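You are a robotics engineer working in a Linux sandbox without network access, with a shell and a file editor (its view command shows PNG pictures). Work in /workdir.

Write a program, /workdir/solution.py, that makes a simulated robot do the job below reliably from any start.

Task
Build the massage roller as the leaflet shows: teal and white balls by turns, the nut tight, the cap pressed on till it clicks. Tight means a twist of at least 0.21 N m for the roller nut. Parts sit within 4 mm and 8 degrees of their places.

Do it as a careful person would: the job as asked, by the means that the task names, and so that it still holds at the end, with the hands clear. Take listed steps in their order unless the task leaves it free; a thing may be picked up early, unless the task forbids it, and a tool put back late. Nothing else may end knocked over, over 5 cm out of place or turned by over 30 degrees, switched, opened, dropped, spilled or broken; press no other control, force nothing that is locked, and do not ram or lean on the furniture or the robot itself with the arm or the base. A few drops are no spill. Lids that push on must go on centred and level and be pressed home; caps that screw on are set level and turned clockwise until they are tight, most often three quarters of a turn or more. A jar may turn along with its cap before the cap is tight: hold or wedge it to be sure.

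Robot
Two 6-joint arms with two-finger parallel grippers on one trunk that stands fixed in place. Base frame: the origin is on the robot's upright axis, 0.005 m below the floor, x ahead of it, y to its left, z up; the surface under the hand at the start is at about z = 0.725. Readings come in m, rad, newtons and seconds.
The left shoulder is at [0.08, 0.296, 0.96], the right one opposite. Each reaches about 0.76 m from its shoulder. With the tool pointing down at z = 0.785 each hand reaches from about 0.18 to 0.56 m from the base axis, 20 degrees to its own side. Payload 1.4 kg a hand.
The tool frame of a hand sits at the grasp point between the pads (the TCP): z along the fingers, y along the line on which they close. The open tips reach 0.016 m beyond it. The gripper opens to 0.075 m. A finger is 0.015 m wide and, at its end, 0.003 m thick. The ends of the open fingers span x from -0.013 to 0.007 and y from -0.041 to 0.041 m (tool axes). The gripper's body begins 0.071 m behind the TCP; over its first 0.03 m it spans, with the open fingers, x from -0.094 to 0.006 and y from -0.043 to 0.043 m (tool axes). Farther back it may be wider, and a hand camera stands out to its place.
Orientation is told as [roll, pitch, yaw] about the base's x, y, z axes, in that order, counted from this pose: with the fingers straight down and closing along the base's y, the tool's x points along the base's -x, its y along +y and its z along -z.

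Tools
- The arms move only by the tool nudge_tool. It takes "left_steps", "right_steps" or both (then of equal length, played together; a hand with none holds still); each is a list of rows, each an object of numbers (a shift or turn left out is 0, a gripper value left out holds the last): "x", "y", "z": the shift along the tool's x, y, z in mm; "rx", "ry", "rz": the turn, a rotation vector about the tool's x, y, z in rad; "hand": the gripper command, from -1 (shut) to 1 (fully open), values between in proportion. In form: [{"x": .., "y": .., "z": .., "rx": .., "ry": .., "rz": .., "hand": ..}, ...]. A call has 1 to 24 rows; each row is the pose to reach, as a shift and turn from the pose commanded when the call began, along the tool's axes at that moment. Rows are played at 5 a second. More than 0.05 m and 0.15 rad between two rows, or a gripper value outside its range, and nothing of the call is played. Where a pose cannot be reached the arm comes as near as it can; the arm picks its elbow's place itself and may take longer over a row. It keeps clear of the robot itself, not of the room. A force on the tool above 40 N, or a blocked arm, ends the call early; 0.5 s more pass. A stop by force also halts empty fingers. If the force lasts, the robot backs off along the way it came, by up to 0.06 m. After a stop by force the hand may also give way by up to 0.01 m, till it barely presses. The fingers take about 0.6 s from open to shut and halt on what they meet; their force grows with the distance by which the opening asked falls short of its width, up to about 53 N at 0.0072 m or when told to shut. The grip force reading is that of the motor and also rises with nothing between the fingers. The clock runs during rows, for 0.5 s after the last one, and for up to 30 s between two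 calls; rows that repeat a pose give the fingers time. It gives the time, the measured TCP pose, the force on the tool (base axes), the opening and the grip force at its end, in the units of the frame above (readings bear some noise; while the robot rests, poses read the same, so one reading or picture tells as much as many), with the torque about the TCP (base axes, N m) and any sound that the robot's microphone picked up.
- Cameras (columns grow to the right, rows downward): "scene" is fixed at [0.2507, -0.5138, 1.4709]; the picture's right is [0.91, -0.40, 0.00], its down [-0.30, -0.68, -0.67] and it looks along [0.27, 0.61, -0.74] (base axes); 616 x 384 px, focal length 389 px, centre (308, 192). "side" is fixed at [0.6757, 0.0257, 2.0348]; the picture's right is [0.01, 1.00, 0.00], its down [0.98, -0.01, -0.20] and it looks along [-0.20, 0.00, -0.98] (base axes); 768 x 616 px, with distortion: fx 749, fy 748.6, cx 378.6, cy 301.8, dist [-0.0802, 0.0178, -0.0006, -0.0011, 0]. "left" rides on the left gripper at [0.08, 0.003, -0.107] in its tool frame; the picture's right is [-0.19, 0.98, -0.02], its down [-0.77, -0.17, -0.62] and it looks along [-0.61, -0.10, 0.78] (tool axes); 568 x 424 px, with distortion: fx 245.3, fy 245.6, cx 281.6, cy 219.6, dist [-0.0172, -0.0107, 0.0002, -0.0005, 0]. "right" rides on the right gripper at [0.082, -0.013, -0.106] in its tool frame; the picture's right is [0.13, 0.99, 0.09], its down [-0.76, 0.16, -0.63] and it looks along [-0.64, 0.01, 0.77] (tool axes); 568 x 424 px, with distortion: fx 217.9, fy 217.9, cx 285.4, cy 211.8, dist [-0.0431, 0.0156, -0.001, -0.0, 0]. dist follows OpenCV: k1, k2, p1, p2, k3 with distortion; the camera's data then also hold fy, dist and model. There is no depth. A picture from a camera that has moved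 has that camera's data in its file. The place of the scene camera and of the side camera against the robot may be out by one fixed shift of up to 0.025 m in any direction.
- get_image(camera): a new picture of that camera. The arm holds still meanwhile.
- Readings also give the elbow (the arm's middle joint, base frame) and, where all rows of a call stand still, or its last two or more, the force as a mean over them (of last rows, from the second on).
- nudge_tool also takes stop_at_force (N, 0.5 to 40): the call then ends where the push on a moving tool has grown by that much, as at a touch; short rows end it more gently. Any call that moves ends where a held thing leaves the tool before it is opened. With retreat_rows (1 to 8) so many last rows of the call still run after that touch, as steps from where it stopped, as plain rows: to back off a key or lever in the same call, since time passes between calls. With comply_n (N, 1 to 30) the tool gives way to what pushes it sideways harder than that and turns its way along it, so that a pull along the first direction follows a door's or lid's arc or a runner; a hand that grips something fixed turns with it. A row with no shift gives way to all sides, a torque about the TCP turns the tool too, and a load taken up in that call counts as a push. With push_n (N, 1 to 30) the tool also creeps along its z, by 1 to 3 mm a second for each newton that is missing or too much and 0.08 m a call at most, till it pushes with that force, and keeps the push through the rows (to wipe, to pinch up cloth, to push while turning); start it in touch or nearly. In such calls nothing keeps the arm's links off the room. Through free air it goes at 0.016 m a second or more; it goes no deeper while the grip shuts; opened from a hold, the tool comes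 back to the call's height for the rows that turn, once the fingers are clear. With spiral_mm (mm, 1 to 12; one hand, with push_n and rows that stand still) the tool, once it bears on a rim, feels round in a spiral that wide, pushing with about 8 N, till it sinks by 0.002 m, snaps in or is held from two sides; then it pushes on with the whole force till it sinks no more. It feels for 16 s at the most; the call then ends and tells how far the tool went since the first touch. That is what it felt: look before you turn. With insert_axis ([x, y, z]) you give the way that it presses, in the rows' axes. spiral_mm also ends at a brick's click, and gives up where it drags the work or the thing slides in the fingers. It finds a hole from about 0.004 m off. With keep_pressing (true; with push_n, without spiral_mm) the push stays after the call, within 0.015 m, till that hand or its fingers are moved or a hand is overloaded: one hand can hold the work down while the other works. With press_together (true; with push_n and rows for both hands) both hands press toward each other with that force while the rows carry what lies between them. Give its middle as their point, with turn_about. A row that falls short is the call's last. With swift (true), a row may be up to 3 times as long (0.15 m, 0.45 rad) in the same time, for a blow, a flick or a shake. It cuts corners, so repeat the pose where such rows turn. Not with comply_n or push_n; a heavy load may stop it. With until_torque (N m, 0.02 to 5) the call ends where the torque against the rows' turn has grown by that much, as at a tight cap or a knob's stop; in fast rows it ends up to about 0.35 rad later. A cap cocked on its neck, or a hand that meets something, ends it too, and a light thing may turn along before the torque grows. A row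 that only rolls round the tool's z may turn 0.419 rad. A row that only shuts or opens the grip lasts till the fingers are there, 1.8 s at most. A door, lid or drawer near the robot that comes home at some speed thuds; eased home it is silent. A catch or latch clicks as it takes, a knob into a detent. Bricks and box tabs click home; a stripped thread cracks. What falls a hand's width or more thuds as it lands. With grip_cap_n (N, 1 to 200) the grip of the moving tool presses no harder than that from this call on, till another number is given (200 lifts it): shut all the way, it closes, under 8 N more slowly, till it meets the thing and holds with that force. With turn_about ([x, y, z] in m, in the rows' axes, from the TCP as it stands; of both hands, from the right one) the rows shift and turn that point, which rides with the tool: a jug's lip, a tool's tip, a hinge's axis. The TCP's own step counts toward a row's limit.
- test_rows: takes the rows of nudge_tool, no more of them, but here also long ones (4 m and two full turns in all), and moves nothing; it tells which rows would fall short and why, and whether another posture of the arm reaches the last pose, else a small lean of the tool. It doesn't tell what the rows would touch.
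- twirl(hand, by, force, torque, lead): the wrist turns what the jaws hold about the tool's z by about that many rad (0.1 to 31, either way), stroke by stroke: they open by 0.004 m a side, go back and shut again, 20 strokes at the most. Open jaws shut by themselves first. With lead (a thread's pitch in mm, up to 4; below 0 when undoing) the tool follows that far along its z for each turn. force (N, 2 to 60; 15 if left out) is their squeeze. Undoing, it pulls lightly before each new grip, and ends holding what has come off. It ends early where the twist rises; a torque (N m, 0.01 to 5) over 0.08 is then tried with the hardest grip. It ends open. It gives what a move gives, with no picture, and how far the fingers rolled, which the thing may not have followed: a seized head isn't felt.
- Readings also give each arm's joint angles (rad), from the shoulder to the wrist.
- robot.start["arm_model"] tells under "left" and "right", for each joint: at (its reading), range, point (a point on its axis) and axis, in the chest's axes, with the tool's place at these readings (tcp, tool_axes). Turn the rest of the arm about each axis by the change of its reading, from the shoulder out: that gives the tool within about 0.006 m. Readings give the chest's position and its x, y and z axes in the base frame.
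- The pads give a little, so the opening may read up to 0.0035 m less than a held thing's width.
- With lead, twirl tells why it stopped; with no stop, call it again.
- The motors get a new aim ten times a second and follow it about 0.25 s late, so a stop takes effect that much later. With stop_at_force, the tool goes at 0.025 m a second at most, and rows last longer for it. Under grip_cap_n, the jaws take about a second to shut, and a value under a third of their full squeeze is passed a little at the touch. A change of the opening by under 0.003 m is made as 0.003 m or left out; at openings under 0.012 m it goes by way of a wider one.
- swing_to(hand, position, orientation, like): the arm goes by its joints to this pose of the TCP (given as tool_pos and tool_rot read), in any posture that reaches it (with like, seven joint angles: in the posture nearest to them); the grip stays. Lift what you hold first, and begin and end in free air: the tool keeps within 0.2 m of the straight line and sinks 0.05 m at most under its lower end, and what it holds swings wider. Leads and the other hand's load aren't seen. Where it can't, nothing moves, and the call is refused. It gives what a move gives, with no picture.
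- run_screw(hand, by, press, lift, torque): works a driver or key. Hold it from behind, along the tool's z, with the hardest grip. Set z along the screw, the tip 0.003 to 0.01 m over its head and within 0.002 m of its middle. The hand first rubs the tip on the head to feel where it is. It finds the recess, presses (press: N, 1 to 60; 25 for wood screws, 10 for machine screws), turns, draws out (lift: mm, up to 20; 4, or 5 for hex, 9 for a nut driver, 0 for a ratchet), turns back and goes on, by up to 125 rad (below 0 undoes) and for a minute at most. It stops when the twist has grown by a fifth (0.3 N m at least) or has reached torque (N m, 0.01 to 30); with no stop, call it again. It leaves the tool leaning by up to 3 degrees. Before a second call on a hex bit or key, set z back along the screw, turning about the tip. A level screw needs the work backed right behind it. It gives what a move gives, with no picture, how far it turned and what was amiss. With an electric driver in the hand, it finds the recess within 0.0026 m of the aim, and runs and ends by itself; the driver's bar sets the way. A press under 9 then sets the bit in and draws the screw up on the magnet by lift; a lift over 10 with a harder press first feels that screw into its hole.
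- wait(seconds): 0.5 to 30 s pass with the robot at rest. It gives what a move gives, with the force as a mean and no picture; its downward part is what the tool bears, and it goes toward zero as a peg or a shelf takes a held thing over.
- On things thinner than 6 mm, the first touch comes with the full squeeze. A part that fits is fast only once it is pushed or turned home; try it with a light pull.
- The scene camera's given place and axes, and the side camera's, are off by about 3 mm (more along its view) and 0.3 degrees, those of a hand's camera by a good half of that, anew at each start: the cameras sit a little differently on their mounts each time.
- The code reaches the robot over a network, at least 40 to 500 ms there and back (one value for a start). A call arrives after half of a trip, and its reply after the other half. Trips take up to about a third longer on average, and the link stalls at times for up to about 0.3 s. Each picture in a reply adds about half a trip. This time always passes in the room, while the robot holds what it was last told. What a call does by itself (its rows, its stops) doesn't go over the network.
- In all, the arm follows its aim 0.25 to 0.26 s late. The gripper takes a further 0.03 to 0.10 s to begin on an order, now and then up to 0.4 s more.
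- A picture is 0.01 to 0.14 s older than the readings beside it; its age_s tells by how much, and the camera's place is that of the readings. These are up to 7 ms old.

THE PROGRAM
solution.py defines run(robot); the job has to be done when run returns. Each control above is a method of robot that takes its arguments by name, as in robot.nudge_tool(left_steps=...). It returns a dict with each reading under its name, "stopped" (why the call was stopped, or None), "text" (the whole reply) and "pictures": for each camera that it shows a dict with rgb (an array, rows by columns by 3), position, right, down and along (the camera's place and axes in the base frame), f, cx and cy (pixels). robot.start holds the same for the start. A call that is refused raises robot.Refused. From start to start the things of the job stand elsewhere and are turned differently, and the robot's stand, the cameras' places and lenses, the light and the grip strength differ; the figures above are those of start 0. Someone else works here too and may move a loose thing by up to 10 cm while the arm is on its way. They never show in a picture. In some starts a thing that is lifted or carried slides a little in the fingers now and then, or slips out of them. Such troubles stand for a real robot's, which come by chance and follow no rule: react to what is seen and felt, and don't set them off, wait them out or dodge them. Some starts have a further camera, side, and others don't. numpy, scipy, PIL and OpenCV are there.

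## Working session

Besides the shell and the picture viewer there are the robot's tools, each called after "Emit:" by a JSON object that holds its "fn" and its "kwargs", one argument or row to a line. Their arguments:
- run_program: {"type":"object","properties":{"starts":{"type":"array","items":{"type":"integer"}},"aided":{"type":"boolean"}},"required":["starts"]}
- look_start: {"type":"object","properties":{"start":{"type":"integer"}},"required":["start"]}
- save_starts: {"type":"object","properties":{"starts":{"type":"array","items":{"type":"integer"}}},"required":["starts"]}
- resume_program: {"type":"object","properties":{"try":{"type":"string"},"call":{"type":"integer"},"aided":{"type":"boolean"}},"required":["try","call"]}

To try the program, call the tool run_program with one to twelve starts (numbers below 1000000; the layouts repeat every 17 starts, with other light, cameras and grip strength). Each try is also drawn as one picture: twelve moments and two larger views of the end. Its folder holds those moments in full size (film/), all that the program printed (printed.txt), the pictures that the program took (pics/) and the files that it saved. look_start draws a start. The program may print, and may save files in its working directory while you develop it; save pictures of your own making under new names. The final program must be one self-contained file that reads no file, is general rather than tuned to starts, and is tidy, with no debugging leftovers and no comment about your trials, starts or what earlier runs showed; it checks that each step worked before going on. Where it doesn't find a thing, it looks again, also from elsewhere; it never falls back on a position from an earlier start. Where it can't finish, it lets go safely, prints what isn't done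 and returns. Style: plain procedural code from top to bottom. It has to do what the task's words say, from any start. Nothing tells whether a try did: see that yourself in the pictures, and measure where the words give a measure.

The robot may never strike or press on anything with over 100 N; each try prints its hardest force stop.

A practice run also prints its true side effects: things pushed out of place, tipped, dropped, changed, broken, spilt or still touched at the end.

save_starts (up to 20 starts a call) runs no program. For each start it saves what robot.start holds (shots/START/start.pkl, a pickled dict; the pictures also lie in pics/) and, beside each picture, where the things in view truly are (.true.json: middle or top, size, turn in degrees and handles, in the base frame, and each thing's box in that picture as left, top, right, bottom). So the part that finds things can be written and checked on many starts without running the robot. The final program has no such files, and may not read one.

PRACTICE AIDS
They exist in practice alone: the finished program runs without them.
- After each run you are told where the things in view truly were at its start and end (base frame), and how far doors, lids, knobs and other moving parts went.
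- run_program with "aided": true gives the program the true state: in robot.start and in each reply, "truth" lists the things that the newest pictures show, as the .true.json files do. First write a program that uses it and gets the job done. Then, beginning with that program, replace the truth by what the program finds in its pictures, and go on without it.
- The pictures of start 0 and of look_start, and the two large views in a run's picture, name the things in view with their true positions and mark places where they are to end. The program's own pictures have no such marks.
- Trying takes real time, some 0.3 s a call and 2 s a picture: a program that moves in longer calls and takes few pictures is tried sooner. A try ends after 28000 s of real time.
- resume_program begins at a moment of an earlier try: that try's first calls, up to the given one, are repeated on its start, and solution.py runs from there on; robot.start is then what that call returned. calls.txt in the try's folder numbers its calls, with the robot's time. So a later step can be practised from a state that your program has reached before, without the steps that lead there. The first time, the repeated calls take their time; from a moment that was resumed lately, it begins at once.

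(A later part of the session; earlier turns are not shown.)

```bash
cd /workdir; cat src/35_find.py src/40_arms.py src/45_look.py src/47_space.py
```

```text
# ---------------------------------------------------------------- finding the loose parts

MAP_STEP = 1.25
MAP = np.mgrid[-275:180:MAP_STEP, -365:365:MAP_STEP, 0:1].squeeze().transpose(1, 2, 0)
MAP_LEVELS = (-4, 0, 4, 6, 8, 13, 15.5, 19, 27)
SPHERE = {"solids": [(14.9, -16, 16)], "holes": [], "sphere": True}


def ground_level(p):
    on_board = (p[..., 0] > BOARD[0]) & (p[..., 0] < BOARD[1]) & (np.abs(p[..., 1]) < BOARD[2])
    return np.where(on_board, 0.0, TABLE_Z)


def edge_image(view, pixels):
    """The edges in a resampled picture, as complex numbers of twice their angle, and where it is valid."""
    pixels = np.ascontiguousarray(pixels, np.float32)
    image = cv2.remap(view["rgb"] @ TONES, pixels, None, cv2.INTER_LINEAR)
    free = cv2.erode(cv2.remap(view["free"], pixels, None, cv2.INTER_NEAREST), np.ones((5, 5)))
    slope = (cv2.Sobel(image, -1, 0, 1) + 1j * cv2.Sobel(image, -1, 1, 0)) ** 2 @ np.ones(3, np.float32)
    return free * slope / (np.abs(slope) + 0.24 * (image[..., 0] + 96) ** 2), free


def edge_map(views, z):
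    """The edges that the pictures agree on at height z, as seen from above."""
    total, weights = 0, 0.05
    coarse = cv2.resize(MAP, None, fx=0.25, fy=0.25, interpolation=cv2.INTER_AREA) + z * UP
    for view in views:
        away = view["T"][:3, 3] - coarse
        detail = (view["f"][0] * away[..., 2] / norm(away) ** 2).clip(0, 0.8) ** 2
        layers = cv2.resize(np.float32(np.dstack([project(view, coarse), detail])), MAP.shape[1::-1])
        found, free = edge_image(view, layers[..., :2])
        total, weights = total + layers[..., 2] * found, weights + layers[..., 2] * free
    return total / weights


def shape_map(layers, shape, T):
    """How well the shape, with the axes and height of T, fits the layered edge maps at each place."""
    eye = vec(0.01, 0, 9000)
    points, directions = edges(shape, T, eye)
    seen = ~hides(shape, T, points, eye, -0.2) & ~hides(shape, T, points + 3 * UP, eye, 0.1)
    seen &= np.abs(directions[:, 2]) < 0.5
    points, angles = points[seen], -(directions[seen, 0] + 1j * directions[seen, 1]) ** 2
    half = int(np.abs(points[:, :2]).max() / MAP_STEP) + 3
    grid = np.mgrid[-half:half + 1, -half:half + 1].transpose(1, 2, 0)[:, :, None] * MAP_STEP
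    spread = np.exp(-0.5 * norm(grid - points[:, :2]) ** 2)
    levels = np.abs(points[:, 2:] - list(layers)).argmin(1)
    score = 0
    for k, layer in enumerate(layers.values()):
        if (levels == k).any():
            kernel = spread @ (angles * (levels == k)) / spread.sum()
            score += cv2.filter2D(layer.real, -1, kernel.real) + cv2.filter2D(layer.imag, -1, kernel.imag)
    return score


def standing_rod_map(views):
    """How well two upright edges, a rod's width apart, rise from each place."""
    total, count = 0, 30
    lean, heading = np.mgrid[0:1.6:0.008, -np.pi:np.pi:0.004]
    sphere = np.dstack([np.sin(lean) * np.cos(heading), np.sin(lean) * np.sin(heading), -np.cos(lean)])
    for view in views:
        eye = view["T"][:3, 3]
        found, free = edge_image(view, project(view, eye + 100 * sphere))
        sums = np.float32(np.dstack([-found.real.clip(None, 0.2), free]) * (lean > 0.3)[..., None]).cumsum(0)
        away = MAP - eye
        far, toward = norm(away[..., :2]) + 1, np.arctan2(away[..., 1], away[..., 0]) + np.pi
        left, right = (np.subtract(*[cv2.remap(
            sums, np.float32((toward + side / far) / 0.004), np.float32(np.arctan2(far, eye[2] - z) / 0.008),
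            cv2.INTER_LINEAR, borderMode=cv2.BORDER_REPLICATE) for z in (100, 5)]) for side in (-3.8, 3.8))
        total, count = total + np.minimum(left, right)[..., 0], count + left[..., 1]
    return total / count


def peaks(score, least, count):
    """The best places of a map, with their scores."""
    best = (score >= cv2.dilate(score, np.ones((11, 11)))) & (score > least)
    order = np.argsort(-score[best])[:count]
    return list(zip(score[best][order], MAP[best][order]))


def resting_pose(kind, R):
    """The pose of a part with these axes that rests on the ground at the origin."""
    depth = -edges(SHAPES[kind], pose(R, 0), vec(9000, 3000, 0))[0][:, 2].min()
    return pose(R, (13.9 if "ball" in kind else depth) * UP)


def lying(yaw):
    return rot(yaw * UP) @ rot(vec(0, np.pi / 2, 0))


def likely_poses(layers, kind):
    """Poses at which parts of this kind may rest, standing rods apart."""
    ways = {"disc": [rot(yaw * UP) for yaw in np.arange(0, np.pi / 2, 0.1)],
            "rod": [lying(yaw) for yaw in np.arange(0, np.pi, 0.04)],
            "cap": [np.eye(3), FINGERS_DOWN] + [lying(yaw) for yaw in np.arange(0, 2 * np.pi, 0.4)],
            "nut": [np.eye(3), FINGERS_DOWN]}.get(kind, [np.eye(3)])
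    found = []
    for R, level in itertools.product(ways, (0.0, TABLE_Z)):
        T = shifted(resting_pose(kind, R), level * UP)
        score = shape_map(layers, SHAPES[kind], T) * (ground_level(MAP) == level)
        found += [(fit, shifted(T, p)) for fit, p in peaks(score, 0.1, 30)]
    poses = []
    for _, T in sorted(found, key=lambda f: -f[0]):
        if len(poses) < 60 and sum(norm(T[:3, 3] - other[:3, 3]) < 20 for other in poses) < min(len(ways), 3):
            if kind != "rod" or not on_outline(T):
                poses.append(T)
    return poses


def on_outline(T):
    """Whether a lying rod at this pose would run along an edge of the board, the mat or the foot."""
    ends = apply(T, [-45 * UP, 45 * UP])
    lines = [BOARD[:2] + MAT[:2] + (-FOOT_HALF, FOOT_HALF), np.outer((-1, 1), (BOARD[2], MAT[2], FOOT_HALF)).ravel()]
    return any((np.abs(ends[:, k, None] - lines[k]) < 5.5).all(0).any() for k in (0, 1))


def tint(views, T, kind):
    """A part's colour in the pictures against the board's: brightness, red over green, green over blue."""
    radius, _, top = max(SHAPES[kind]["solids"])
    points = apply(T, circle(0 * UP if kind not in ("disc", "washer", "nut") else top * UP, UP, 0.65 * radius, 12))
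    colours = [np.ones((1, 3))]
    for view in views:
        pixels = project(view, points)
        colours.append(sample(view["rgb"], pixels)[in_sight(view, pixels)] / view["board"])
    logs = np.log(np.vstack(colours) + 0.05)
    return np.median(np.c_[logs @ LUMA, -np.diff(logs)], 0)


def bore_of_ball(views, centre):
    """The direction of a ball's bore, from where its surface is darkest against the ring round it."""
    z = np.linspace(0, 1, 1500)[:, None]
    axes = np.sqrt(1 - z ** 2) * np.cos(np.arange(1500)[:, None] * 2.39996 - (0, np.pi / 2, 0)) * (1, 1, 0) + z * UP
    a = unit(np.cross(axes, vec(0.1, 1, -0.01)))
    ring = np.array([np.cos(t) * a + np.sin(t) * np.cross(axes, a) for t in np.arange(8) * np.pi / 4])
    total, weights = 0, 1.0
    for view, end in itertools.product(views, (1, -1)):
        inner, outer = (project(view, centre + end * height * axes + radius * ring)
                        for radius, height in ((3.6, 13.7), (7.6, 13.0)))
        toward = view["T"][:3, 3] - centre
        weight = (end * axes @ unit(toward) - 0.35).clip(0, 0.3) * in_sight(view, outer).all(0) * 600 / norm(toward)
        contrast = np.log((sample(view["grey"], outer) + 10) / (sample(view["grey"], inner) + 10))
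        total, weights = total + weight * np.tanh(contrast / 0.4).mean(0), weights + weight
    score = total / weights
    return axes[score.argmax()]


def with_axis(T, axis):
    """The pose turned the shortest way till its z lies along axis."""
    return changed(T, np.r_[0, 0, 0, unit(np.cross(T[:3, 2], axis) + 1e-9) * np.arccos(np.clip(T[:3, 2] @ axis, -1, 1))])


def nearest_views(views, point, count):
    views = [view for view in views if in_sight(view, project(view, point[None]))[0]]
    return sorted(views, key=lambda view: norm(view["T"][:3, 3] - point) / view["f"][0])[:count]


def has_colour(views, kind, T):
    _, colour, leeway = KIT[kind]
    return (np.abs(tint(views, T, kind) - colour) < leeway).all()


def examine(views, kind, guess, others):
    """The loose part of this kind near the guess, with how well the pictures bear it out."""
    views = nearest_views(views, guess[:3, 3], 8)
    if not views or not has_colour(views, kind, guess):
        return {"kind": kind, "T": guess, "support": 0.0}
    freedom = np.vstack([shifts(1.5, 1.5, 0.5), turn(UP, 0.03)])
    if kind == "disc":
        freedom = np.vstack([shifts(2, 2, 2), turn(UP, 0.05), tilts(0.07)])
    if "ball" in kind:
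        guess = fit_shape(views, SPHERE, guess, shifts(2, 2, 1), others)[0]
        bore = bore_of_ball(views, guess[:3, 3])
        guess = with_axis(guess, UP if bore[2] > np.cos(0.25) else bore)
    T, support, _ = fit_shape(views, SHAPES[kind], guess, freedom, others)
    return {"kind": kind, "T": T, "support": support}


def overlaps(part, others):
    own = beads_at(part["kind"], part["T"])
    return any(spacing(own, beads_at(other["kind"], other["T"])) < -3 for other in others
               if norm(other["T"][:3, 3] - part["T"][:3, 3]) < 170)


def find_parts(views, fitted):
    """The loose parts that the pictures show, as many of each kind as are not yet fitted."""
    layers = {z: edge_map(views, z) for z in MAP_LEVELS}
    parts = list(fitted)
    for kind, standing in [(kind, kind == "rod") for kind in KIT] + [("rod", False)]:
        wanted = len(parts) + KIT[kind][0] - sum(part["kind"] == kind for part in parts)
        if len(parts) == wanted:
            continue
        if standing:
            guesses = [pose(np.eye(3), p + (ground_level(p) + 53) * UP) for _, p in peaks(standing_rod_map(views), 0.1, 12)]
        else:
            guesses = likely_poses(layers, kind)
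        found = [examine(views, kind, T, parts) for T in guesses if not overlaps({"kind": kind, "T": T}, parts)]
        for part in sorted(found, key=lambda part: -part["support"] - 0.05 * part["T"][2, 2]):
            if len(parts) < wanted and part["support"] > (0.2 if "ball" in kind else 0.33) and not overlaps(part, parts):
                parts.append(part)
    return parts[len(fitted):]


# ---------------------------------------------------------------- where the hands truly are

# How far each of an arm's errors may go: its base and its camera (shift, turn), then for each
# joint the offset, the sag per N m and the play.
ERROR_SPREAD = np.r_[np.repeat([15, 0.01, 0.1], [3, 2, 1]), np.repeat([0.7, 0.002], 3),
                     np.repeat([0.05, 0.005, 0.002], 6)]
READING_SPREAD = np.repeat([0.1, 8e-4, 8e-4], [3, 3, 6])


def make_arm(robot, hand):
    start, side = robot.start, 1 if hand == "left" else -1
    model = start["arm_model"][hand]
    picture = start["pictures"].get(hand) or robot.get_image(camera=hand)["pictures"][hand]
    arm = {"robot": robot, "hand": hand, "side": side, "range": np.array(model["range"])[JOINTS].T,
           "shoulder": 1000 * np.array(start["chest position"]) + (60, 300 * side, 0),
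           "axes": np.eye(3)[[2, 1, 1, 1, 0, 2]] * (-side, 1, -side),
           "mount": inverse(read_pose(start, hand)) @ make_view(picture)["read"],
           "base": pose(np.eye(3), -BOARD_LEVEL * UP),
           "errors": np.zeros(30), "sightings": [], "offset": np.zeros(6),
           "aim": np.array(model["at"])[JOINTS], "held": None,
           "drag": vec((0, 2, 5, 0, 0, 0), (0, -2, -5, 0, 0, 0)) / 1000}
    take_reading(arm, start)
    return arm


def take_reading(arm, reply):
    hand = arm["hand"]
    q = np.array(reply[hand + "_joint angles"])[JOINTS]
    T, axes, points = chain(arm, q)
    miss = np.r_[difference(T, read_pose(reply, hand)), np.zeros(6)]
    J = np.vstack([jacobian(axes, points, T[:3, 3]), np.eye(6)])
    arm["q"] = q + np.linalg.lstsq(J / READING_SPREAD[:, None], miss / READING_SPREAD, rcond=None)[0]
    arm["gap"], arm["reply"] = 1000 * reply[hand + "_finger_gap"], reply


def joint_loads(arm, q, strain):
    return np.array([np.ones(6), weight_torques(arm, q), np.tanh(strain / 0.003)])


def true_chain(arm, q, loads=None):
    """Tool pose, joint axes and joint points that truly go with these readings (board frame)."""
    loads = joint_loads(arm, q, np.zeros(6)) if loads is None else loads
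    base = changed(arm["base"], arm["errors"][:6])
    T, axes, points = chain(arm, q + (arm["errors"][12:].reshape(3, 6) * loads).sum(0))
    return base @ T, axes @ base[:3, :3].T, apply(base, points)


def tool_at(arm, q):
    return changed(true_chain(arm, q)[0], arm["offset"])


def tool_now(arm):
    return tool_at(arm, arm["q"])


def camera_mount(arm):
    return changed(arm["mount"], arm["errors"][6:12])


def calibrate(arm, view):
    """Adds a located picture to the arm's sightings and fits the arm's errors to them all."""
    q = arm["q"]
    spread = 4 * np.linalg.inv(view["certainty"]) + np.diag(np.repeat([0.4, 0.0012], 3) ** 2)
    others = [s for s in arm["sightings"] if norm(s[0] - q) > 0.12]
    latest = (q, joint_loads(arm, q, q - arm["aim"]), view["T"], np.linalg.inv(spread))
    arm["sightings"] = others[:8] + others[8:][-30:] + [latest]
    for _ in range(3 if len(others) < 6 else 1):
        H, g = np.diag(ERROR_SPREAD ** -2.0), -arm["errors"] / ERROR_SPREAD ** 2
        for q, loads, seen, weight in arm["sightings"]:
            tool, axes, points = true_chain(arm, q, loads)
            camera = tool @ camera_mount(arm)
            by_base = np.eye(6)
            by_base[:3, 3:] = np.cross(np.eye(3), camera[:3, 3] - arm["base"][:3, 3]).T
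            by_joint = jacobian(axes, points, camera[:3, 3])
            J = np.hstack([by_base, np.kron(np.eye(2), tool[:3, :3])] + [by_joint * load for load in loads])
            H, g = H + J.T @ weight @ J, g + J.T @ weight @ difference(camera, seen)
        arm["errors"] = arm["errors"] + np.linalg.solve(H, g)


def reach(arm, goal, spare=0.06):
    """The joint readings at which the tool truly has the goal pose; None if it is out of reach."""
    true = joints_for(arm, inverse(changed(arm["base"], arm["errors"][:6])) @ changed(goal, -arm["offset"]), spare)
    if true is None:
        return None
    q = true - arm["errors"][12:18]
    q = q - arm["errors"][18:24] * weight_torques(arm, q)
    return q if ((q > arm["range"][0] + spare) & (q < arm["range"][1] - spare)).all() else None


# ---------------------------------------------------------------- looking

def mask_arms(cell, view, T):
    """Marks the pixels that the arms cover for a camera at T."""
    cube = vec(*itertools.product((-1, 1), repeat=3))
    view["free"][:] = 1
    for arm in cell["arms"]:
        tool, points = tool_now(arm), true_chain(arm, arm["q"])[2]
        own = view["camera"] == arm["hand"]
        tool = T @ inverse(camera_mount(arm)) if own else tool
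        bodies = [apply(tool, corners) for corners in hand_corners(arm["gap"])]
        if not own:
            bodies.append(apply(tool @ arm["mount"], 18 * cube - 10 * UP))
            bodies += [np.vstack([a + 32 * cube, b + 32 * cube]) for a, b in zip(points[1:], points[2:])]
        for body in bodies:
            body = np.linspace(body[:, None], body, 4).reshape(-1, 3)
            body = body[unit(apply(inverse(T), body))[:, 2] > 0.3]
            if len(body) > 2:
                cv2.fillConvexPoly(view["free"], cv2.convexHull(np.int32(project(view, body, T).round())), 0)
    view["free"] = cv2.erode(view["free"], np.ones((5, 5)))


def take_picture(cell, camera):
    return dict(make_view(cell["robot"].get_image(camera=camera)["pictures"][camera]), camera=camera)


def look(cell, arm):
    """A picture from a hand's camera with its true pose, which corrects where the hand is taken to be."""
    view = take_picture(cell, arm["hand"])
    modelled = true_chain(arm, arm["q"])[0]
    guess, new = modelled @ camera_mount(arm), len(arm["sightings"]) < 5
    mask_arms(cell, view, guess)
    score = track_board(view, bright_spots(view), guess, (8, 8, 5, 3, 2) if new else (4, 3, 2))
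    if new:
        searched = dict(view)
        searched["score"] = search_board(searched)
        if searched["score"] > score:
            view, score = searched, searched["score"]
    view["score"] = score
    if score > 130:
        if not arm["sightings"]:
            board = view["read"] @ inverse(view["T"])
            arm["base"] = inverse(pose(rot(rotvec(board[:3, :3]) * UP), board[:3, 3]))
        calibrate(arm, view)
    elif new:
        return None
    modelled = true_chain(arm, arm["q"])[0]
    guess, certainty = modelled @ camera_mount(arm), view["certainty"] / 4
    trust = np.diag(np.repeat([1.2, 0.003], 3) ** -2.0)
    view["T"] = changed(guess, np.linalg.solve(certainty + trust, certainty @ difference(guess, view["T"])))
    arm["offset"] = difference(modelled, view["T"] @ inverse(camera_mount(arm)))
    return view


def look_from_above(cell):
    """A picture from the scene camera with its true pose; None if too little of the board shows."""
    view = take_picture(cell, "scene")
    guesses = [cell["scene"]] if "scene" in cell else [
        changed(arm["base"], arm["errors"][:6]) @ view["read"] for arm in cell["arms"]]
    mask_arms(cell, view, guesses[0])
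    spots = bright_spots(view)
    fits = [(track_board(view, spots, guess, (12, 12, 8, 8, 5, 3, 2)[-3 * len(guesses) - 1:]), view["T"])
            for guess in guesses]
    view["score"], view["T"] = max(fits, key=lambda fit: fit[0])
    if view["score"] < 250:
        return None
    cell["scene"] = view["T"]
    mask_arms(cell, view, view["T"])
    return view


# ---------------------------------------------------------------- keeping clear

FIXTURES = np.vstack([np.c_[PEGS - 3 * UP, np.full(len(PEGS), 4.5)], np.c_[SOCKETS - 7 * UP, np.full(4, 9.5)],
                      [(x, y, FOOT_TOP - 5, 5.5) for x in range(-50, 51, 10) for y in range(-50, 51, 10)
                       if np.hypot(x, y) > DRUM_RADIUS]])
# Spheres round a hand, in tool axes: good enough for the other arm to keep away from.
HAND_BEADS = vec(*[(x, side * y, z, radius) for side in (-1, 1) for x, y, z, radius in (
    (0, 12, 0, 18), (0, 36, 0, 18), (-14, 30, -32, 32), (-18, 30, -72, 38), (-68, 22, -86, 36), (-44, 0, -125, 44))])


def link_beads(arm, q):
    """Spheres round an arm's links, its camera and the camera's stalk."""
    T, _, points = true_chain(arm, q)
    joints = np.c_[points[1:], (55, 52, 45, 44, 44)]
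    stalk = np.linspace((*apply(T @ arm["mount"], -12 * UP), 21), (*apply(T, -100 * UP), 12), 6)
    return np.vstack([np.linspace(a, b, count) for a, b, count in zip(joints, joints[1:], (5, 8, 3, 2))] + [stalk])


def arm_beads(arm, q):
    return np.vstack([link_beads(arm, q), np.c_[apply(true_chain(arm, q)[0], HAND_BEADS[:, :3]), HAND_BEADS[:, 3]]])


def obstacles(cell, arm, without=None):
    """Spheres round everything that this arm has to keep off; the other arm gets a wide berth."""
    other = other_arm(cell, arm)
    return np.vstack([FIXTURES, arm_beads(other, other["q"]) + (0, 0, 0, 30)]
                     + [beads_at(part["kind"], part["T"]) for part in everything_but(cell, without)])


def other_arm(cell, arm):
    return cell["arms"][arm["side"] > 0]


def hand_spacing(T, gap, spheres):
    """The least gap between a hand at T and these spheres."""
    p = apply(inverse(T), spheres[:, :3])
    near = norm(p - (-35, 0, -65)) < spheres[:, 3] + 135
    p, radii = p[near], spheres[near, 3]
    mirrored = np.c_[p[:, 0], np.abs(p[:, 1]) - gap / 2, p[:, 2]]
    return min(((points @ planes[:, :3].T + planes[:, 3]).max(1) - radii).min(initial=40)
               for points, bodies in ((mirrored, FINGER), (p, PALM)) for _, planes in bodies)


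def elbow_room(points, radii):
    """How far spheres stay from the leaflet behind the board and, if they can, from the mat's sides."""
    x, y, z = points.T
    beside = np.max([MAT[2] + 25 - np.abs(y), z - 80, -50 - x], 0) - radii
    return np.minimum(BOARD[1] + 15 + z / 4 - x - radii, beside.clip(2)).min()


def clearance(arm, q, gap, spheres, held=None):
    """How far an arm, and what it carries, stays from everything; the fingertips may near the ground."""
    T, bodies = true_chain(arm, q)[0], link_beads(arm, q)
    if held:
        bodies = np.vstack([bodies, beads_at(held["kind"], T @ held["grip"])])
    return min(hand_spacing(T, gap, spheres), spacing(bodies, spheres),
               (bodies[:, 2] - bodies[:, 3] - ground_level(bodies)).min(),
               elbow_room(bodies[:, :3], bodies[:, 3]), elbow_room(apply(T, np.vstack(hand_corners(gap))), 0))
```

```bash
cd /workdir; cat src/50_motion.py src/60_survey.py src/65_plan.py src/70_skills.py
```

```text
# ---------------------------------------------------------------- moving

def hold_here(arm):
    """Makes the place where the arm has come to rest its aim."""
    hand, reply = arm["hand"], arm["reply"]
    arm["aim"] = arm["q"]
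    T = forward(arm, arm["aim"])
    try:
        take_reading(arm, arm["robot"].swing_to(
            hand=hand, position=(T[:3, 3] / 1000).tolist(), like=list(reply[hand + "_joint angles"]),
            orientation=Rotation.from_matrix(T[:3, :3] @ FINGERS_DOWN).as_euler("xyz").tolist()))
    except arm["robot"].Refused:
        pass


def send(arm, targets, gap=None, **options):
    """Plays joint aims as rows; False if the call was stopped or fell short."""
    aims = []
    for before, q in zip([arm["aim"]] + targets, targets):
        change = difference(forward(arm, before), forward(arm, q))
        aims += list(np.linspace(before, q, int(max(norm(change[:3]) / 46, norm(change[3:]) / 0.14)) + 2)[1:])
    for first in range(0, len(aims), 24):
        batch, origin = aims[first:first + 24], inverse(forward(arm, arm["aim"]))
        changes = [difference(np.eye(4), origin @ forward(arm, q)).tolist() for q in batch]
        rows = [dict(zip(("x", "y", "z", "rx", "ry", "rz"), change)) for change in changes]
        if gap is not None:
            rows[0]["hand"] = float(gap) / 37.5 - 1
        reply = arm["robot"].nudge_tool(**{arm["hand"] + "_steps": rows}, **options)
        take_reading(arm, reply)
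        arm["aim"] = batch[-1]
        if reply["stopped"] or "out of reach" in reply["text"]:
            hold_here(arm)
            return False
    return True


def lead(arm, q, way):
    """How far each joint's aim has to run ahead to move it that way, against friction and the load."""
    friction = FRICTION[0] + FRICTION[1] * np.abs(weight_torques(arm, q)) + np.where(way < 0, *arm["drag"])
    T, axes, points = chain(arm, q)
    weight = WEIGHTS.get(arm["held"]["kind"], 0.15) if arm["held"] else 0
    return way * friction + weight * jacobian(axes, points, T[:3, 3])[2] / STIFFNESS


def follow(arm, path, rest=3, gap=None, free=True, **options):
    """Runs the joints along a path. From a path through free air, it learns their friction."""
    ways = np.clip(np.diff([arm["q"]] + path, axis=0) * len(path) / 0.001, -1, 1)
    aims = [q + lead(arm, q, way) for q, way in zip(path, ways)]
    lately = path[-1] - ([arm["q"]] + path)[-6:][0]
    arrived = send(arm, aims + aims[-1:] * rest, gap, **options)
    if arrived and free and rest >= 3:
        for j in np.nonzero((lately * ways[-1] > 0.02) & (np.abs(ways[-1]) == 1))[0]:
            arm["drag"][int(ways[-1, j] > 0), j] += 0.3 * np.clip((path[-1] - arm["q"])[j] * ways[-1, j], -0.008, 0.008)
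    return arrived


def eased(count):
    """Shares of a way that takes count full steps, with shorter steps at both ends."""
    steps = np.r_[0.5, np.ones(max(int(count), 0)), 0.5, 0.15]
    return np.cumsum(steps) / steps.sum()


def joint_path(arm, q0, q1):
    change = difference(forward(arm, q0), forward(arm, q1))
    count = max(norm(change[:3]) / 32, norm(change[3:]) / 0.11, np.abs(q1 - q0).max() / 0.14)
    return [q0 + share * (q1 - q0) for share in eased(count)]


def travel(cell, arm, q, gap=None):
    """Takes an arm through free air to these joint angles, bending its path round what is in the way."""
    if q is None:
        return False
    spheres, start, random = obstacles(cell, arm), arm["q"], np.random.default_rng(0)
    width = max(arm["gap"], gap or 0)
    ends = [clearance(arm, end, width, spheres, arm["held"]) for end in (start, q)]
    shares = np.linspace(0, 1, len(joint_path(arm, start, q)) + 6)[1:-1]
    needed = np.min([ends[0] - 1 + 30 * shares, ends[1] - 1 + 30 * (1 - shares)], 0).clip(None, 22)
    best = (-99, None)
    for size in np.linspace(0, 0.7, 70):
        bend = size * random.normal(size=6) * (0.5, 1, 1, 0.7, 0.3, 0)
        path = start + np.outer(shares, q - start) + np.outer(np.sin(np.pi * shares), bend)
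        if ((path > arm["range"][0]) & (path < arm["range"][1])).all():
            spare = min(clearance(arm, p, width, spheres, arm["held"]) - need for p, need in zip(path, needed))
            best = max(best, (spare - 5 * size, bend), key=lambda option: option[0])
            if spare >= 0:
                break
    if best[0] < -14:
        return False
    middle, arm["offset"] = (start + q) / 2 + best[1], np.zeros(6)
    shares = eased(2 * max(len(joint_path(arm, middle, end)) - 2.5 for end in (start, q)))
    return follow(arm, list(start + np.outer(shares, q - start) + np.outer(np.sin(np.pi * shares), best[1])), 4, gap)


def slide(arm, goal, step=12, **options):
    """Moves the tool to the goal on a straight line, by so many mm a row."""
    start = tool_now(arm)
    change = difference(start, goal)
    path = [reach(arm, changed(start, share * change), 0.01)
            for share in eased(max(norm(change[:3]), 150 * norm(change[3:])) / step)]
    return all(q is not None for q in path) and follow(arm, path, **options)


def nudge_joints(arm, change, rest=3, **options):
    """Turns some joints by a little and lets the others rest in their friction."""
    way = np.sign(change)
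    at_ease = arm["q"] + lead(arm, arm["q"], 0 * way)
    needed, strain = arm["q"] + lead(arm, arm["q"], way) - at_ease, arm["aim"] - at_ease
    aim = at_ease + np.where(strain * way > 0.8 * needed * way, strain, needed) * np.abs(way)
    return send(arm, [aim + share * change for share in [0.5] + [1] * (rest + 1)], **options)


def spot_slopes(arm, spot):
    """Where a spot that rides with the tool is, and how each joint shifts it."""
    place, (_, axes, points) = apply(tool_now(arm), spot), true_chain(arm, arm["q"])
    return place, jacobian(axes, points, place)[:3]


def trim(arm, spot, target, tolerance, on_arc=False):
    """Brings a spot that rides with the tool over the target, by the wrist, which moves most finely.

    With on_arc it ends where lowering the shoulder alone will take it to the target.
    """
    for _ in range(5):
        place, J = spot_slopes(arm, spot)
        down = J[:, 1] / J[2, 1] if on_arc else UP
        level = (np.eye(3) - np.outer(down, UP))[:2]
        miss, wrist = level @ (target - place), level @ J[:, 3:5]
        note('  trim', miss, (arm['aim'] - arm['q']) * 1e3)
        if norm(miss) < tolerance:
            return True
        change = np.linalg.lstsq(wrist, miss, rcond=0.1)[0]
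        change *= np.abs(change) * norm(wrist.T) > 0.5 * tolerance
        if not nudge_joints(arm, np.r_[0, 0, 0, change.clip(-0.04, 0.04), 0]):
            break
    return False


# ---------------------------------------------------------------- the survey

# Poses of the left hand, mirrored for the right: x and y in the base frame, height, yaw, pitch.
HOME = (280, 400, 200, -0.5, 0.0)
FIRST_LOOKS = [(370, 200, 240, -0.4, 0.0), (340, 140, 250, 0.0, 0.0), (400, 260, 240, -0.7, 0.1)]
SURVEY = [(400, 270, 200, -0.9, 0.1), (450, 170, 210, 0.0, 0.2), (350, 130, 190, 0.6, 0.0),
          (270, 60, 190, -0.2, 0.0), (280, 290, 160, 0.0, 0.0), (380, 330, 150, -0.6, 0.45), HOME]


def posture(arm, place):
    x, y, height, yaw, pitch = place
    goal = arm["base"] @ pose(tilted(arm["side"] * yaw, pitch), (x, arm["side"] * y, 0))
    goal[2, 3] = height
    return reach(arm, goal, 0.04)


def visit(arm, place):
    """Takes an empty hand that is above all parts to one of these poses."""
    q = posture(arm, place)
    return q is not None and follow(arm, joint_path(arm, arm["q"], q), 4, 1)


def find_board(cell):
    for arm in sorted(cell["arms"], key=lambda arm: abs(tool_now(arm)[1, 3])):
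        visit(arm, FIRST_LOOKS[0])
    for arm in cell["arms"]:
        for place in FIRST_LOOKS:
            visit(arm, place)
            if look(cell, arm):
                break
    return all(arm["sightings"] for arm in cell["arms"])


def survey(cell):
    views = []
    visit(cell["arms"][1], HOME)
    for arm in cell["arms"]:
        views += [look(cell, arm) for place in SURVEY if visit(arm, place)]
    return [view for view in views + [look_from_above(cell)] if view]


# ---------------------------------------------------------------- choosing a hand and a grip

# Where along its axis a part is gripped, how wide it is there, and the hand's best pitch against it.
GRIPS = {"rod": (43, 8, 1.05), "teal ball": (0, 30.4, 0.45), "white ball": (0, 30.4, 0.45), "disc": (0, 23.6, 0.4),
         "washer": (0, 21.2, 0.3), "nut": (0, 29.5, 0.4), "cap": (0, 17, 0.4)}
SPARE_GAP = 15          # by how much the fingers open wider than what they go round
HOVER_Z = 150           # how high the fingertips are over the loose parts
HEADINGS = np.arange(-np.pi, np.pi, np.pi / 20)


def bottom(kind):
    return SHAPES[kind]["solids"][0][1]


def grip_pose(part, R):
    """The tool pose with axes R that has the part as deep in the fingers as the ground allows."""
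    height, width, _ = GRIPS[part["kind"]]
    spot = apply(part["T"], height * UP)
    tips = vec(*itertools.product((-3, 7), np.array((-0.5, 0.5)) * (width + SPARE_GAP + 6), [15.5]))
    floor = spot[2] - 6.2 if part["kind"] == "disc" else TABLE_Z
    for depth in np.arange(3, 16.1, 0.5):
        T = pose(R, spot - R @ (depth / 4 - 1.5, 0, depth))
        ends = apply(T, tips)
        if (ends[:, 2] > np.maximum(ground_level(ends), floor) + (16 - depth) / 4).all():
            return T
    return None


def unease(arm, q, room):
    """What speaks against a posture: little room round it, a stretched elbow, joints near their ends."""
    spare = np.minimum(q - arm["range"][0], arm["range"][1] - q)
    return (7 / (room + 1)) ** 2 + ((0.12 / spare) ** 2).sum() + (q[4] - np.pi / 2) ** 2 + 8 * max(q[2] - 2.2, 0) ** 2


def ways_to_take(cell, arm, part, pitches):
    """The ways in which a hand can take a loose part, by its pitch against the part's axis."""
    spheres, width = obstacles(cell, arm, part), GRIPS[part["kind"]][1]
    ends = [part["T"]]
    if part["kind"] not in ("disc", "nut", "cap") and part["T"][2, 2] < 0.7:
        ends.append(part["T"] @ pose(FINGERS_DOWN, 0))
    ways = []
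    for T, pitch, yaw in itertools.product(ends, pitches, HEADINGS):
        R = T[:3, :3] @ tilted(yaw, pitch)
        if R[2, 2] > -0.15 or reach(arm, pose(R, apply(T, GRIPS[part["kind"]][0] * UP)), 0.01) is None:
            continue
        tool = grip_pose(dict(part, T=T), R)
        q = None if tool is None else reach(arm, tool)
        if q is None or reach(arm, shifted(tool, 50 * UP)) is None:
            continue
        room = min(clearance(arm, q, width + SPARE_GAP, spheres), hand_spacing(tool, width, spheres) + 2)
        if room > 0.5:
            grip = inverse(tool) @ T
            depth = apply(grip, GRIPS[part["kind"]][0] * UP)[2]
            ways.append({"arm": arm, "part": part, "pitch": pitch, "yaw": yaw, "tool": tool, "grip": grip,
                         "cost": unease(arm, q, room) + depth / 8})
    return ways


def ways_to_fit(cell, arm, seat, pitch, spheres):
    """The headings at which a hand of this pitch can fit a part, and how low it can follow it."""
    _, width, best_pitch = GRIPS[seat["kind"]]
    resting = {"kind": seat["kind"], "T": resting_pose(seat["kind"], np.eye(3))}
    gripping = grip_pose(resting, tilted(0, pitch))
    entry = seat["mouth"] - bottom(seat["kind"]) - seat["place"][2]
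    ways = []
    for yaw in [] if gripping is None else HEADINGS:
        tool = pose(rot(yaw * UP), seat["place"]) @ inverse(resting["T"]) @ gripping
        q = reach(arm, shifted(tool, (entry + 25) * UP))
        if q is None:
            continue
        options = []
        for drop in np.arange(0, entry - 9, 6) if "ball" in seat["kind"] else [5]:
            low = reach(arm, shifted(tool, drop * UP))
            if low is not None and hand_spacing(shifted(tool, drop * UP), width, spheres) > 1:
                room = clearance(arm, low, width + 5, spheres)
                options += [(unease(arm, q, room / 1.5) + drop / 40, drop)] * int(room > 1.5)
        if options:
            cost, drop = min(options)
            ways.append({"seat": seat, "heading": yaw, "drop": drop, "cost": cost + 6 * (pitch - best_pitch) ** 2})
    return ways


def plan(cell, seats):
    """The best way to take a loose part straight to one of these seats, or None."""
    plans = []
    for arm in cell["arms"]:
        arm["offset"], spheres, fits = np.zeros(6), obstacles(cell, arm), {}
        for part in cell["loose"]:
            fitting = [k for k, seat in enumerate(seats) if seat["kind"] == part["kind"]]
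            steepest = 1.0 if part["T"][2, 2] > 0.95 and part["kind"] != "rod" else 1.5
            for take in ways_to_take(cell, arm, part, np.arange(0.15, steepest, 0.15)) if fitting else []:
                for k in fitting:
                    if (k, take["pitch"]) not in fits:
                        fits[k, take["pitch"]] = ways_to_fit(cell, arm, seats[k], take["pitch"], spheres)
                    plans += [{**take, **fit, "cost": take["cost"] + fit["cost"]} for fit in fits[k, take["pitch"]]
                              if part["kind"] != "disc" or abs(wrap(fit["heading"] - take["yaw"], np.pi / 2)) < 0.01]
    return min(plans, key=lambda way: way["cost"], default=None)


def watch_posture(cell, arm, target):
    """Joint angles from which this arm sees the target from another side than the working hand does."""
    worker = other_arm(cell, arm)
    spheres = np.vstack([obstacles(cell, arm)] + [arm_beads(worker, worker["q"]) + (0, 0, z, 30) for z in (-45, 45)])
    own_ray = unit((target - (tool_now(worker) @ worker["mount"])[:3, 3]) * (1, 1, 0))
    ring = circle(target + 3 * UP, UP, 7, 8)
    options = []
    for yaw, dip, pitch, far in itertools.product(HEADINGS, (0.55, 0.75), (0.2, 0.45, 0.7), (215, 240, 265, 290, 320, 360)):
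        R = tilted(yaw, pitch)
        eye = target - far * rot(yaw * UP) @ (np.cos(dip), 0, -np.sin(dip))
        square = abs(np.cross(own_ray, R[:, 2])[2]) / np.sin(pitch)
        q = reach(arm, pose(R, eye - R @ arm["mount"][:3, 3])) if square > 0.5 and 0.9 < dip + pitch < 1.3 else None
        room = -1 if q is None else clearance(arm, q, 75, spheres)
        if room > 14:
            hidden = np.any([hides(SHAPES[part["kind"]], part["T"], ring, eye, 1) for part in cell["fitted"]], 0)
            options.append((unease(arm, q, room - 10) + (far / 150 / square) ** 2 + 12 * hidden.mean(), q))
    return min(options, key=lambda option: option[0], default=(0, None))[1]


# ---------------------------------------------------------------- taking a part

def set_gap(arm, gap):
    return send(arm, [arm["aim"]] * 3, gap)


def everything_but(cell, part):
    return [other for other in cell["fitted"] + cell["loose"] if other is not part]


def lift(arm, by):
    """Raises the tool by so much, or as far as it goes."""
    for height in np.linspace(by, 10, 8):
        goal = shifted(tool_now(arm), height * UP)
        if reach(arm, goal, 0.015) is not None:
            return slide(arm, goal)
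    return False


def pick_up(cell, way):
    arm, part = way["arm"], way["part"]
    kind, others = part["kind"], everything_but(cell, part)
    width, T = GRIPS[kind][1], way["tool"] @ way["grip"]
    if not travel(cell, arm, reach(arm, shifted(way["tool"], 50 * UP), 0.02), width + SPARE_GAP):
        return False
    for height in (28, 0):
        seen, support, _ = fit_shape([look(cell, arm)], SHAPES[kind], T, shifts(1.5, 1.5, 0.4), others)
        note('pick', height, support, seen[:3, 3] - T[:3, 3], arm['offset'][:3])
        T = seen
        goal = T @ inverse(way["grip"])
        if not height:
            trim(arm, 0 * UP, goal[:3, 3], 2.5)
        slide(arm, shifted(goal, height * UP), 8)
    trim(arm, 0 * UP, goal[:3, 3], 1.5)
    seen, support, _ = fit_shape([look(cell, arm)], SHAPES[kind], T, shifts(1, 1, 0.4), others)
    note('at', support, seen[:3, 3] - T[:3, 3], arm['offset'][:3])
    set_gap(arm, 0)
    grip = inverse(tool_now(arm)) @ seen
    note('gap', arm['gap'], grip[:3, 3], way['grip'][:3, 3])
    grip[1, 3] = 0
    arm["held"] = {"kind": kind, "grip": grip}
    cell["loose"] = [other for other in cell["loose"] if other is not part]
    return lift(arm, 70)


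def see_held(cell, arm, views):
    tool, held = tool_now(arm), arm["held"]
    guess = tool @ held["grip"]
    freedom = np.vstack([shifts(1.2, 1.2, 1.0), tilts(0.02)])
    T, support, spread = fit_shape(views, SHAPES[held["kind"]], guess, freedom, cell["fitted"])
    note('held', support, difference(guess, T) * (1, 1, 1, 1e3, 1e3, 1e3), np.sqrt(np.diag(spread))[:3], T[:3, 2] * 1e3, [v['score'] for v in views], arm['offset'][:3])
    held["grip"] = inverse(tool) @ T
    return T


# ---------------------------------------------------------------- fitting a part

def see_rod(cell, arm, views, rod):
    """Measures how a fitted rod leans in its hole; returns the middle of its top."""
    freedom = vec((0.9, 0, 0, 0, 0.02, 0), (0, 0.9, 0, -0.02, 0, 0), (0, 0, 0.4, 0, 0, 0))
    others = [part for part in cell["fitted"] if part is not rod]
    if arm["held"]:
        others.append({"kind": arm["held"]["kind"], "T": tool_now(arm) @ arm["held"]["grip"]})
    rod["T"], support, _ = fit_shape(views, SHAPES["rod"], rod["T"], freedom, others)
    note('rod', support, apply(rod["T"], 53 * UP) - rod['place'] * (1, 1, 0))
    return apply(rod["T"], 53 * UP)


def push_of(arm):
    """Roughly how hard the shoulder presses the tool down, beyond its friction, in N."""
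    strain = arm["aim"] - arm["q"] - lead(arm, arm["q"], np.ones(6))
    return strain[1] * STIFFNESS[1] / -spot_slopes(arm, 0 * UP)[1][2, 1]


def sink(arm, spot, level, force):
    """Lowers a spot to this level by the shoulder, the other joints giving way; False if it bears on something."""
    for _ in range(16):
        place, J = spot_slopes(arm, spot)
        note('  sink', place, round(push_of(arm), 1), (arm['aim'] - arm['q']) * 1e3)
        if place[2] < level + 0.7:
            return True
        if push_of(arm) > force or not nudge_joints(arm, vec(0, -np.clip(place[2] - level, 2, 5) / J[2, 1], 0, 0, 0, 0), 1):
            break
    return False


def line_up(cell, arm, seat):
    """Brings the held part's lower end over the seat, as both cameras see it; returns that end and the mouth."""
    mouth = vec(*seat["place"][:2], seat["mouth"])
    for attempt in range(4):
        views = [look(cell, other_arm(cell, arm)), look(cell, arm)]
        see_held(cell, arm, views)
        if "rod" in seat:
            mouth = see_rod(cell, arm, views, seat["rod"])
        tip = apply(arm["held"]["grip"], bottom(seat["kind"]) * UP)
        place, J = spot_slopes(arm, tip)
        target = mouth + J[:, 1] / J[2, 1] * (place[2] - mouth[2])
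        note('miss', target - place, place[2] - mouth[2])
        if norm(target - place) < 0.7 or attempt == 3:
            break
        trim(arm, tip, mouth, 0.5, True)
    return tip, mouth


def fit_part(cell, way):
    arm, seat = way["arm"], way["seat"]
    kind, watcher, R = seat["kind"], other_arm(cell, arm), rot((way["heading"] - way["yaw"]) * UP)
    over = vec(*seat["place"][:2], seat["mouth"] - bottom(kind))
    if "rod" in seat:
        over[:2] = apply(seat["rod"]["T"], 53 * UP)[:2]
    entry = pose(R, over + 7 * UP) @ inverse(arm["held"]["grip"])
    if not travel(cell, arm, reach(arm, shifted(entry, 18 * UP), 0.02)):
        return False
    slide(arm, entry, 6)
    travel(cell, watcher, watch_posture(cell, watcher, over + bottom(kind) * UP), 75)
    for attempt in range(4):
        tip, mouth = line_up(cell, arm, seat)
        note('mouth', mouth)
        if sink(arm, tip, mouth[2] - (2.5 if kind == 'nut' else 7), 4):
            break
        if kind in ('nut', 'cap'):
            return True
        slide(arm, shifted(pose(R, over + 14 * UP) @ inverse(arm["held"]["grip"]), 0), 6)
        slide(arm, pose(R, mouth + (6 - bottom(kind)) * UP) @ inverse(arm["held"]["grip"]), 4)
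    else:
        return False
    if kind in ('nut', 'cap'):
        return True
    goal = seat["place"] + way["drop"] * UP
    if (tool_now(arm) @ arm["held"]["grip"])[2, 3] > goal[2] + 12:
        slide(arm, pose(R, goal + (12 if kind == 'disc' else 2) * UP) @ inverse(arm["held"]["grip"]), 6, free=False)
    if kind == 'disc':
        mark(cell, 'disc')
        views = [look(cell, watcher), look(cell, arm)]
        note('yaw', rotvec(see_held(cell, arm, views)[:3, :3]))
        [see_rod(cell, arm, views, rod) for rod in cell['fitted'] if rod['kind'] == 'rod']
    note('seat', sink(arm, tip, (goal if 'ball' in kind else seat['place'])[2] + bottom(kind) + 1.5, 3))
    nudge_joints(arm, np.zeros(6), 1, gap=GRIPS[kind][1] + 6)
    part = {"kind": kind, "T": pose(R, seat["place"]), "place": seat["place"]}
    arm["held"] = None
    lift(arm, 195 - tool_now(arm)[2, 3])
    T, support, _ = fit_shape([look(cell, watcher), look(cell, arm)], SHAPES[kind], part["T"], shifts(1.5, 1.5, 1.5), cell["fitted"])
    note('DONE', kind, support, T[:3, 3] - seat["place"])
    cell["fitted"].append(part)
    return True
```

```bash
cd /workdir; cat solution.py; echo -------; cat runs/012_start6/solution.py; echo ------; cat dev/harness.py; echo -----; cat dev/show.sh dev/viz.py dev/ed.py
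```

```text
import sys,os;sys.path.insert(0,'/workdir/dev')
import harness,sol
from sol import *
def run(robot):
    R=harness.attach(sol,robot,211);note=R.note;look=sol.look
    cell=harness.restore('/workdir/runs/016_start8',211,R)
    o,arm=cell['arms'];spot=vec(2,0,9.2);base=cell['fitted'][0];base['T']=pose(rot(-.075*UP),(-1,0,0))
    def rep(t):
        r=arm['reply'];T=tool_now(arm)
        base['T'],s,_=fit_shape([look(cell,o)],SHAPES['base'],base['T'],np.vstack([shifts(1,1,.1),turn(UP,.07)]),cell['fitted'][1:])
        note(t,apply(T,spot),'yaw %.3f'%np.arctan2(-T[0,1],T[1,1]),((arm['aim']-arm['q'])*1e3).round(),r['right_moment'],arm['gap'],'base',base['T'][:2,3],round(1e3*rotvec(base['T'][:3,:3])[2]))
    def arc(y0,y1,z,p,step,**k):
        path=[]
        for y in np.linspace(y0,y1,int(abs(y1-y0)/step)+2)[1:]:
            Rt=tilted(y,p);path.append(reach(arm,pose(Rt,base['T'][:3,3]+z*UP-Rt@spot),.01))
        return follow(arm,path,free=False,**k)
    y=1.78;n=0
    for k in range(40):
        if y<-.3:
            nudge_joints(arm,np.zeros(6),1,gap=45);arc(y,y+np.pi/2,150,.6,.13);y+=np.pi/2;set_gap(arm,0)
        d=.25 if arm['reply']['right_moment'][2]<.2 else .06
        arc(y,y-d,149,.6,.05);y-=d;rep('t')
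        n+=arm['reply']['right_moment'][2]>.24
        if n==1:sol.mark(cell)
        if n>9:break
    nudge_joints(arm,np.zeros(6),1,gap=45)
    T,s,_=fit_shape([look(cell,o),look(cell,arm)],SHAPES['nut'],shifted(base['T'],150*UP),shifts(.5,.5,.8),cell['fitted']);note('NUT',T[:3,3],s)
    sol.mark(cell)
-------
import sys,os;sys.path.insert(0,'/workdir/dev')
import harness,sol
from sol import *
def run(robot):
    R=harness.attach(sol,robot);note=R.note;S=int(os.getcwd().split('start')[-1])
    cell={'robot':R,'arms':[make_arm(R,h) for h in HANDS],'fitted':[dict(kind='base',T=np.eye(4))]}
    find_board(cell)
    cell['loose']=find_parts(survey(cell),cell['fitted']);note(len(cell['loose']))
    for stage in (range(7) if S!=8 else (4,5,6)):
        rods=[p for p in cell['fitted'] if p['kind']=='rod']
        if stage==0:seats=[dict(kind='rod',place=h+66*UP,mouth=DRUM_TOP) for h in HOLES]
        elif stage<4:seats=[dict(kind=('teal ball','white ball')[(stage-1+int(r['place'][0]*r['place'][1]>0))%2],place=r['place']*(1,1,0)+(14.8+27.3*stage)*UP,mouth=119,rod=r) for r in rods]
        else:
            k,z=(('disc',125),('washer',135),('nut',150),('cap',163))[stage-4];seats=[dict(kind=k,place=z*UP,mouth=POST_TOP)]
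        while seats:
            for a in cell['arms']:
                q=posture(a,HOME)
                if norm(q-a['q'])>.1:travel(cell,a,q)
            sol.mark(cell,stage)
            w=plan(cell,seats);st=w['seat'];note('PLAN',w['arm']['hand'],st['kind'],w['part']['T'][:3,3],st['place'],vec(w['pitch'],w['yaw'],w['heading'],w['drop'],w['cost']))
            assert pick_up(cell,w) and w['arm']['gap']>4
            assert fit_part(cell,w)
            seats=[s for s in seats if s is not st]
    sol.mark(cell,'end')
------
"""recording wrapper for development runs"""
import os;os.environ['OMP_NUM_THREADS']=os.environ['OPENBLAS_NUM_THREADS']='1'
import pickle,time,sys,re,traceback
import numpy as np,cv2
cv2.setNumThreads(1)
np.set_printoptions(suppress=True,linewidth=200,precision=2)
KNOWN=re.compile(r'^(time_s|(left|right)_|chest |(left|right) joints allow)')
class Rec:
    def __init__(s,robot,n=0):
        s._r=robot;s.start=robot.start;s.Refused=robot.Refused;s.n=n;s.t=0;s.f=open('log.pkl','wb');s.txt=open('dev.txt','w')
    def note(s,*a):print('[%d %.0f]'%(s.n,s.t),*a,file=s.txt,flush=True)
    def put(s,tag,x):pickle.dump((tag,s.n,x),s.f);s.f.flush()
    def __getattr__(s,name):
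        def call(**kw):
            s.n+=1
            try:r=getattr(s._r,name)(**kw)
            except s.Refused as e:s.note('REFUSED',name,e);raise
            s.t=r.get('time_s',s.t);s.put('call',(name,kw,{k:v for k,v in r.items() if k!='pictures'}))
            extra=[l for l in r['text'].split('\n') if l.strip() and not KNOWN.match(l)]
            if extra and name!='get_image':s.note('REPLY',name,' | '.join(extra)[:400])
            return r
        return call
def small(v):
    return {k:x for k,x in v.items() if k not in('rgb','grey','free')}|{'free':cv2.imencode('.png',v['free'])[1]}
def state(cell):
    return {**{k:v for k,v in cell.items() if k not in('robot','views')},'arms':[{k:v for k,v in a.items() if k!='robot'} for a in cell['arms']]}
def attach(sol,robot,n=0):
    R=Rec(robot,n);sol.note=R.note;sol.put=R.put
    def wrap(name):
        f=getattr(sol,name)
        def g(*a,**k):
            v=f(*a,**k)
            if v:v['n']=R.n;R.put('view',small(v))
            else:R.note('no view',name)
            return v
        setattr(sol,name,g)
    wrap('look');wrap('look_from_above')
    sol.mark=lambda cell,tag='':(R.note('MARK',tag,'cpu %.0f'%time.process_time()),R.put('state',state(cell)))
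    return R
def load(path):
    out=[]
    with open(path+'/log.pkl','rb') as f:
        while True:
            try: out.append(pickle.load(f))
            except Exception: return out
def full(v):
    v=dict(v);v['rgb']=np.float32(cv2.imread(v['file'])[...,::-1]);v['grey']=v['rgb']@np.float32([.3,.5,.2]);v['free']=cv2.imdecode(v['free'],0);return v
def views(path):
    import glob
    L=load(path);N=[n for t,n,x in L if t=='call' and x[0]=='get_image'];F=sorted(glob.glob(path+'/pics/*.png'),key=lambda f:int(os.path.basename(f).split('_')[0]))
    F=dict(zip(N,F[-len(N):]));return [dict(x,file=F[n]) for t,n,x in L if t=='view']
def restore(path,n,R):
    cell=[x for t,m,x in load(path) if t=='state' and m==n][-1];cell['robot']=R
    for a in cell['arms']:a['robot']=R
    return cell
def replay(sol,path,cell):
    import glob,json
    L=load(path);C=[(n,x) for t,n,x in L if t=='call'];N=[n for n,x in C if x[0]=='get_image']
    F=dict(zip(N,sorted(glob.glob(path+'/pics/*.png'),key=lambda f:int(os.path.basename(f).split('_')[0]))[-len(N):]));out=[]
    class Fake:
        def get_image(s,camera):
            j=json.load(open(F[n][:-4]+'.json'));j['rgb']=cv2.imread(F[n])[...,::-1];return {'pictures':{camera:j}}
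    cell['robot']=Fake()
    for n,x in C:
        if x[0]!='get_image':[sol.take_reading(a,x[2]) for a in cell['arms']]
        else:out.append(dict(sol.look(cell,cell['arms'][x[1]['camera']=='right']),n=n))
    return out
-----
#!/bin/bash
# show.sh run [exclude-pattern]
grep -Ev "${2:-  trim}" /workdir/runs/$1/dev.txt | sed -E 's/np.float64//g; s/([0-9]\.[0-9]{2})[0-9]+/\1/g; s/ +/ /g'
import sys,pickle;sys.path.insert(0,'/workdir/dev');sys.path.insert(0,'/workdir')
import os;os.environ['OMP_NUM_THREADS']=os.environ['OPENBLAS_NUM_THREADS']='1'
from sol import *
from mont import mont
np.set_printoptions(suppress=True,linewidth=170,precision=2)
def frame(v,p):
    d=unit(p-v['T'][:3,3]);r=unit(np.cross(d,UP));return r,np.cross(r,d),d
def zoom(v,p,half=30,s=6,pts=(),grid=0,hv=None,text=None,gain=1):
    p=vec(*p);r,u,d=frame(v,p);hv=hv or half
    a=(np.arange(int(2*half*s))+.5)/s-half;b=(np.arange(int(2*hv*s))+.5)/s-hv
    P=p+a[None,:,None]*r-b[:,None,None]*u
    im=cv2.remap(np.float32(v['rgb']),np.float32(project(v,P)),None,cv2.INTER_CUBIC)
    im=np.ascontiguousarray(np.uint8(np.clip(im*gain,0,255))[...,::-1]);e=v['T'][:3,3];D=norm(p-e)
    for k,X in enumerate(pts):
        X=np.reshape(X,(-1,3))-e;X=X*(D/(X@d))[:,None]
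        for x,y in zip((X@r+half)*s-.5,(hv-X@u)*s-.5):
            if abs(x)<5e3 and abs(y)<5e3:cv2.circle(im,(int(x*16),int(y*16)),10,[(0,0,255),(0,255,0),(255,0,255),(0,255,255),(255,100,0)][k%5],-1,cv2.LINE_AA,4)
    if text is not None:cv2.putText(im,str(text),(3,13),0,.45,(0,255,255),1,cv2.LINE_AA)
    return im
def thaw(v):
    v['rgb']=np.float32(v['rgb']);v['grey']=v['rgb']@LUMA
    if 'free' not in v:v['free']=np.ones(v['grey'].shape,np.uint8)
    return v
def sub(p,*pairs):
    import glob
    p=glob.glob('/workdir/src/%s*'%p)[0] if p[0].isdigit() else p
    s=open(p).read()
    for a,b in pairs:
        assert s.count(a)==1,(s.count(a),a)
        s=s.replace(a,b)
    open(p,'w').write(s)
def func(name,new):
    """replace a top-level function"""
    import glob,re
    for p in glob.glob('/workdir/src/*.py'):
        s=open(p).read();m=re.search(r'^def %s\(.*?\n(?=\n\n\S|\Z)'%name,s,re.S|re.M)
        if m:open(p,'w').write(s[:m.start()]+new.strip('\n')+'\n'+s[m.end():] if new.strip() else s[:m.start()-2]+s[m.end():]);return
    raise KeyError(name)
```

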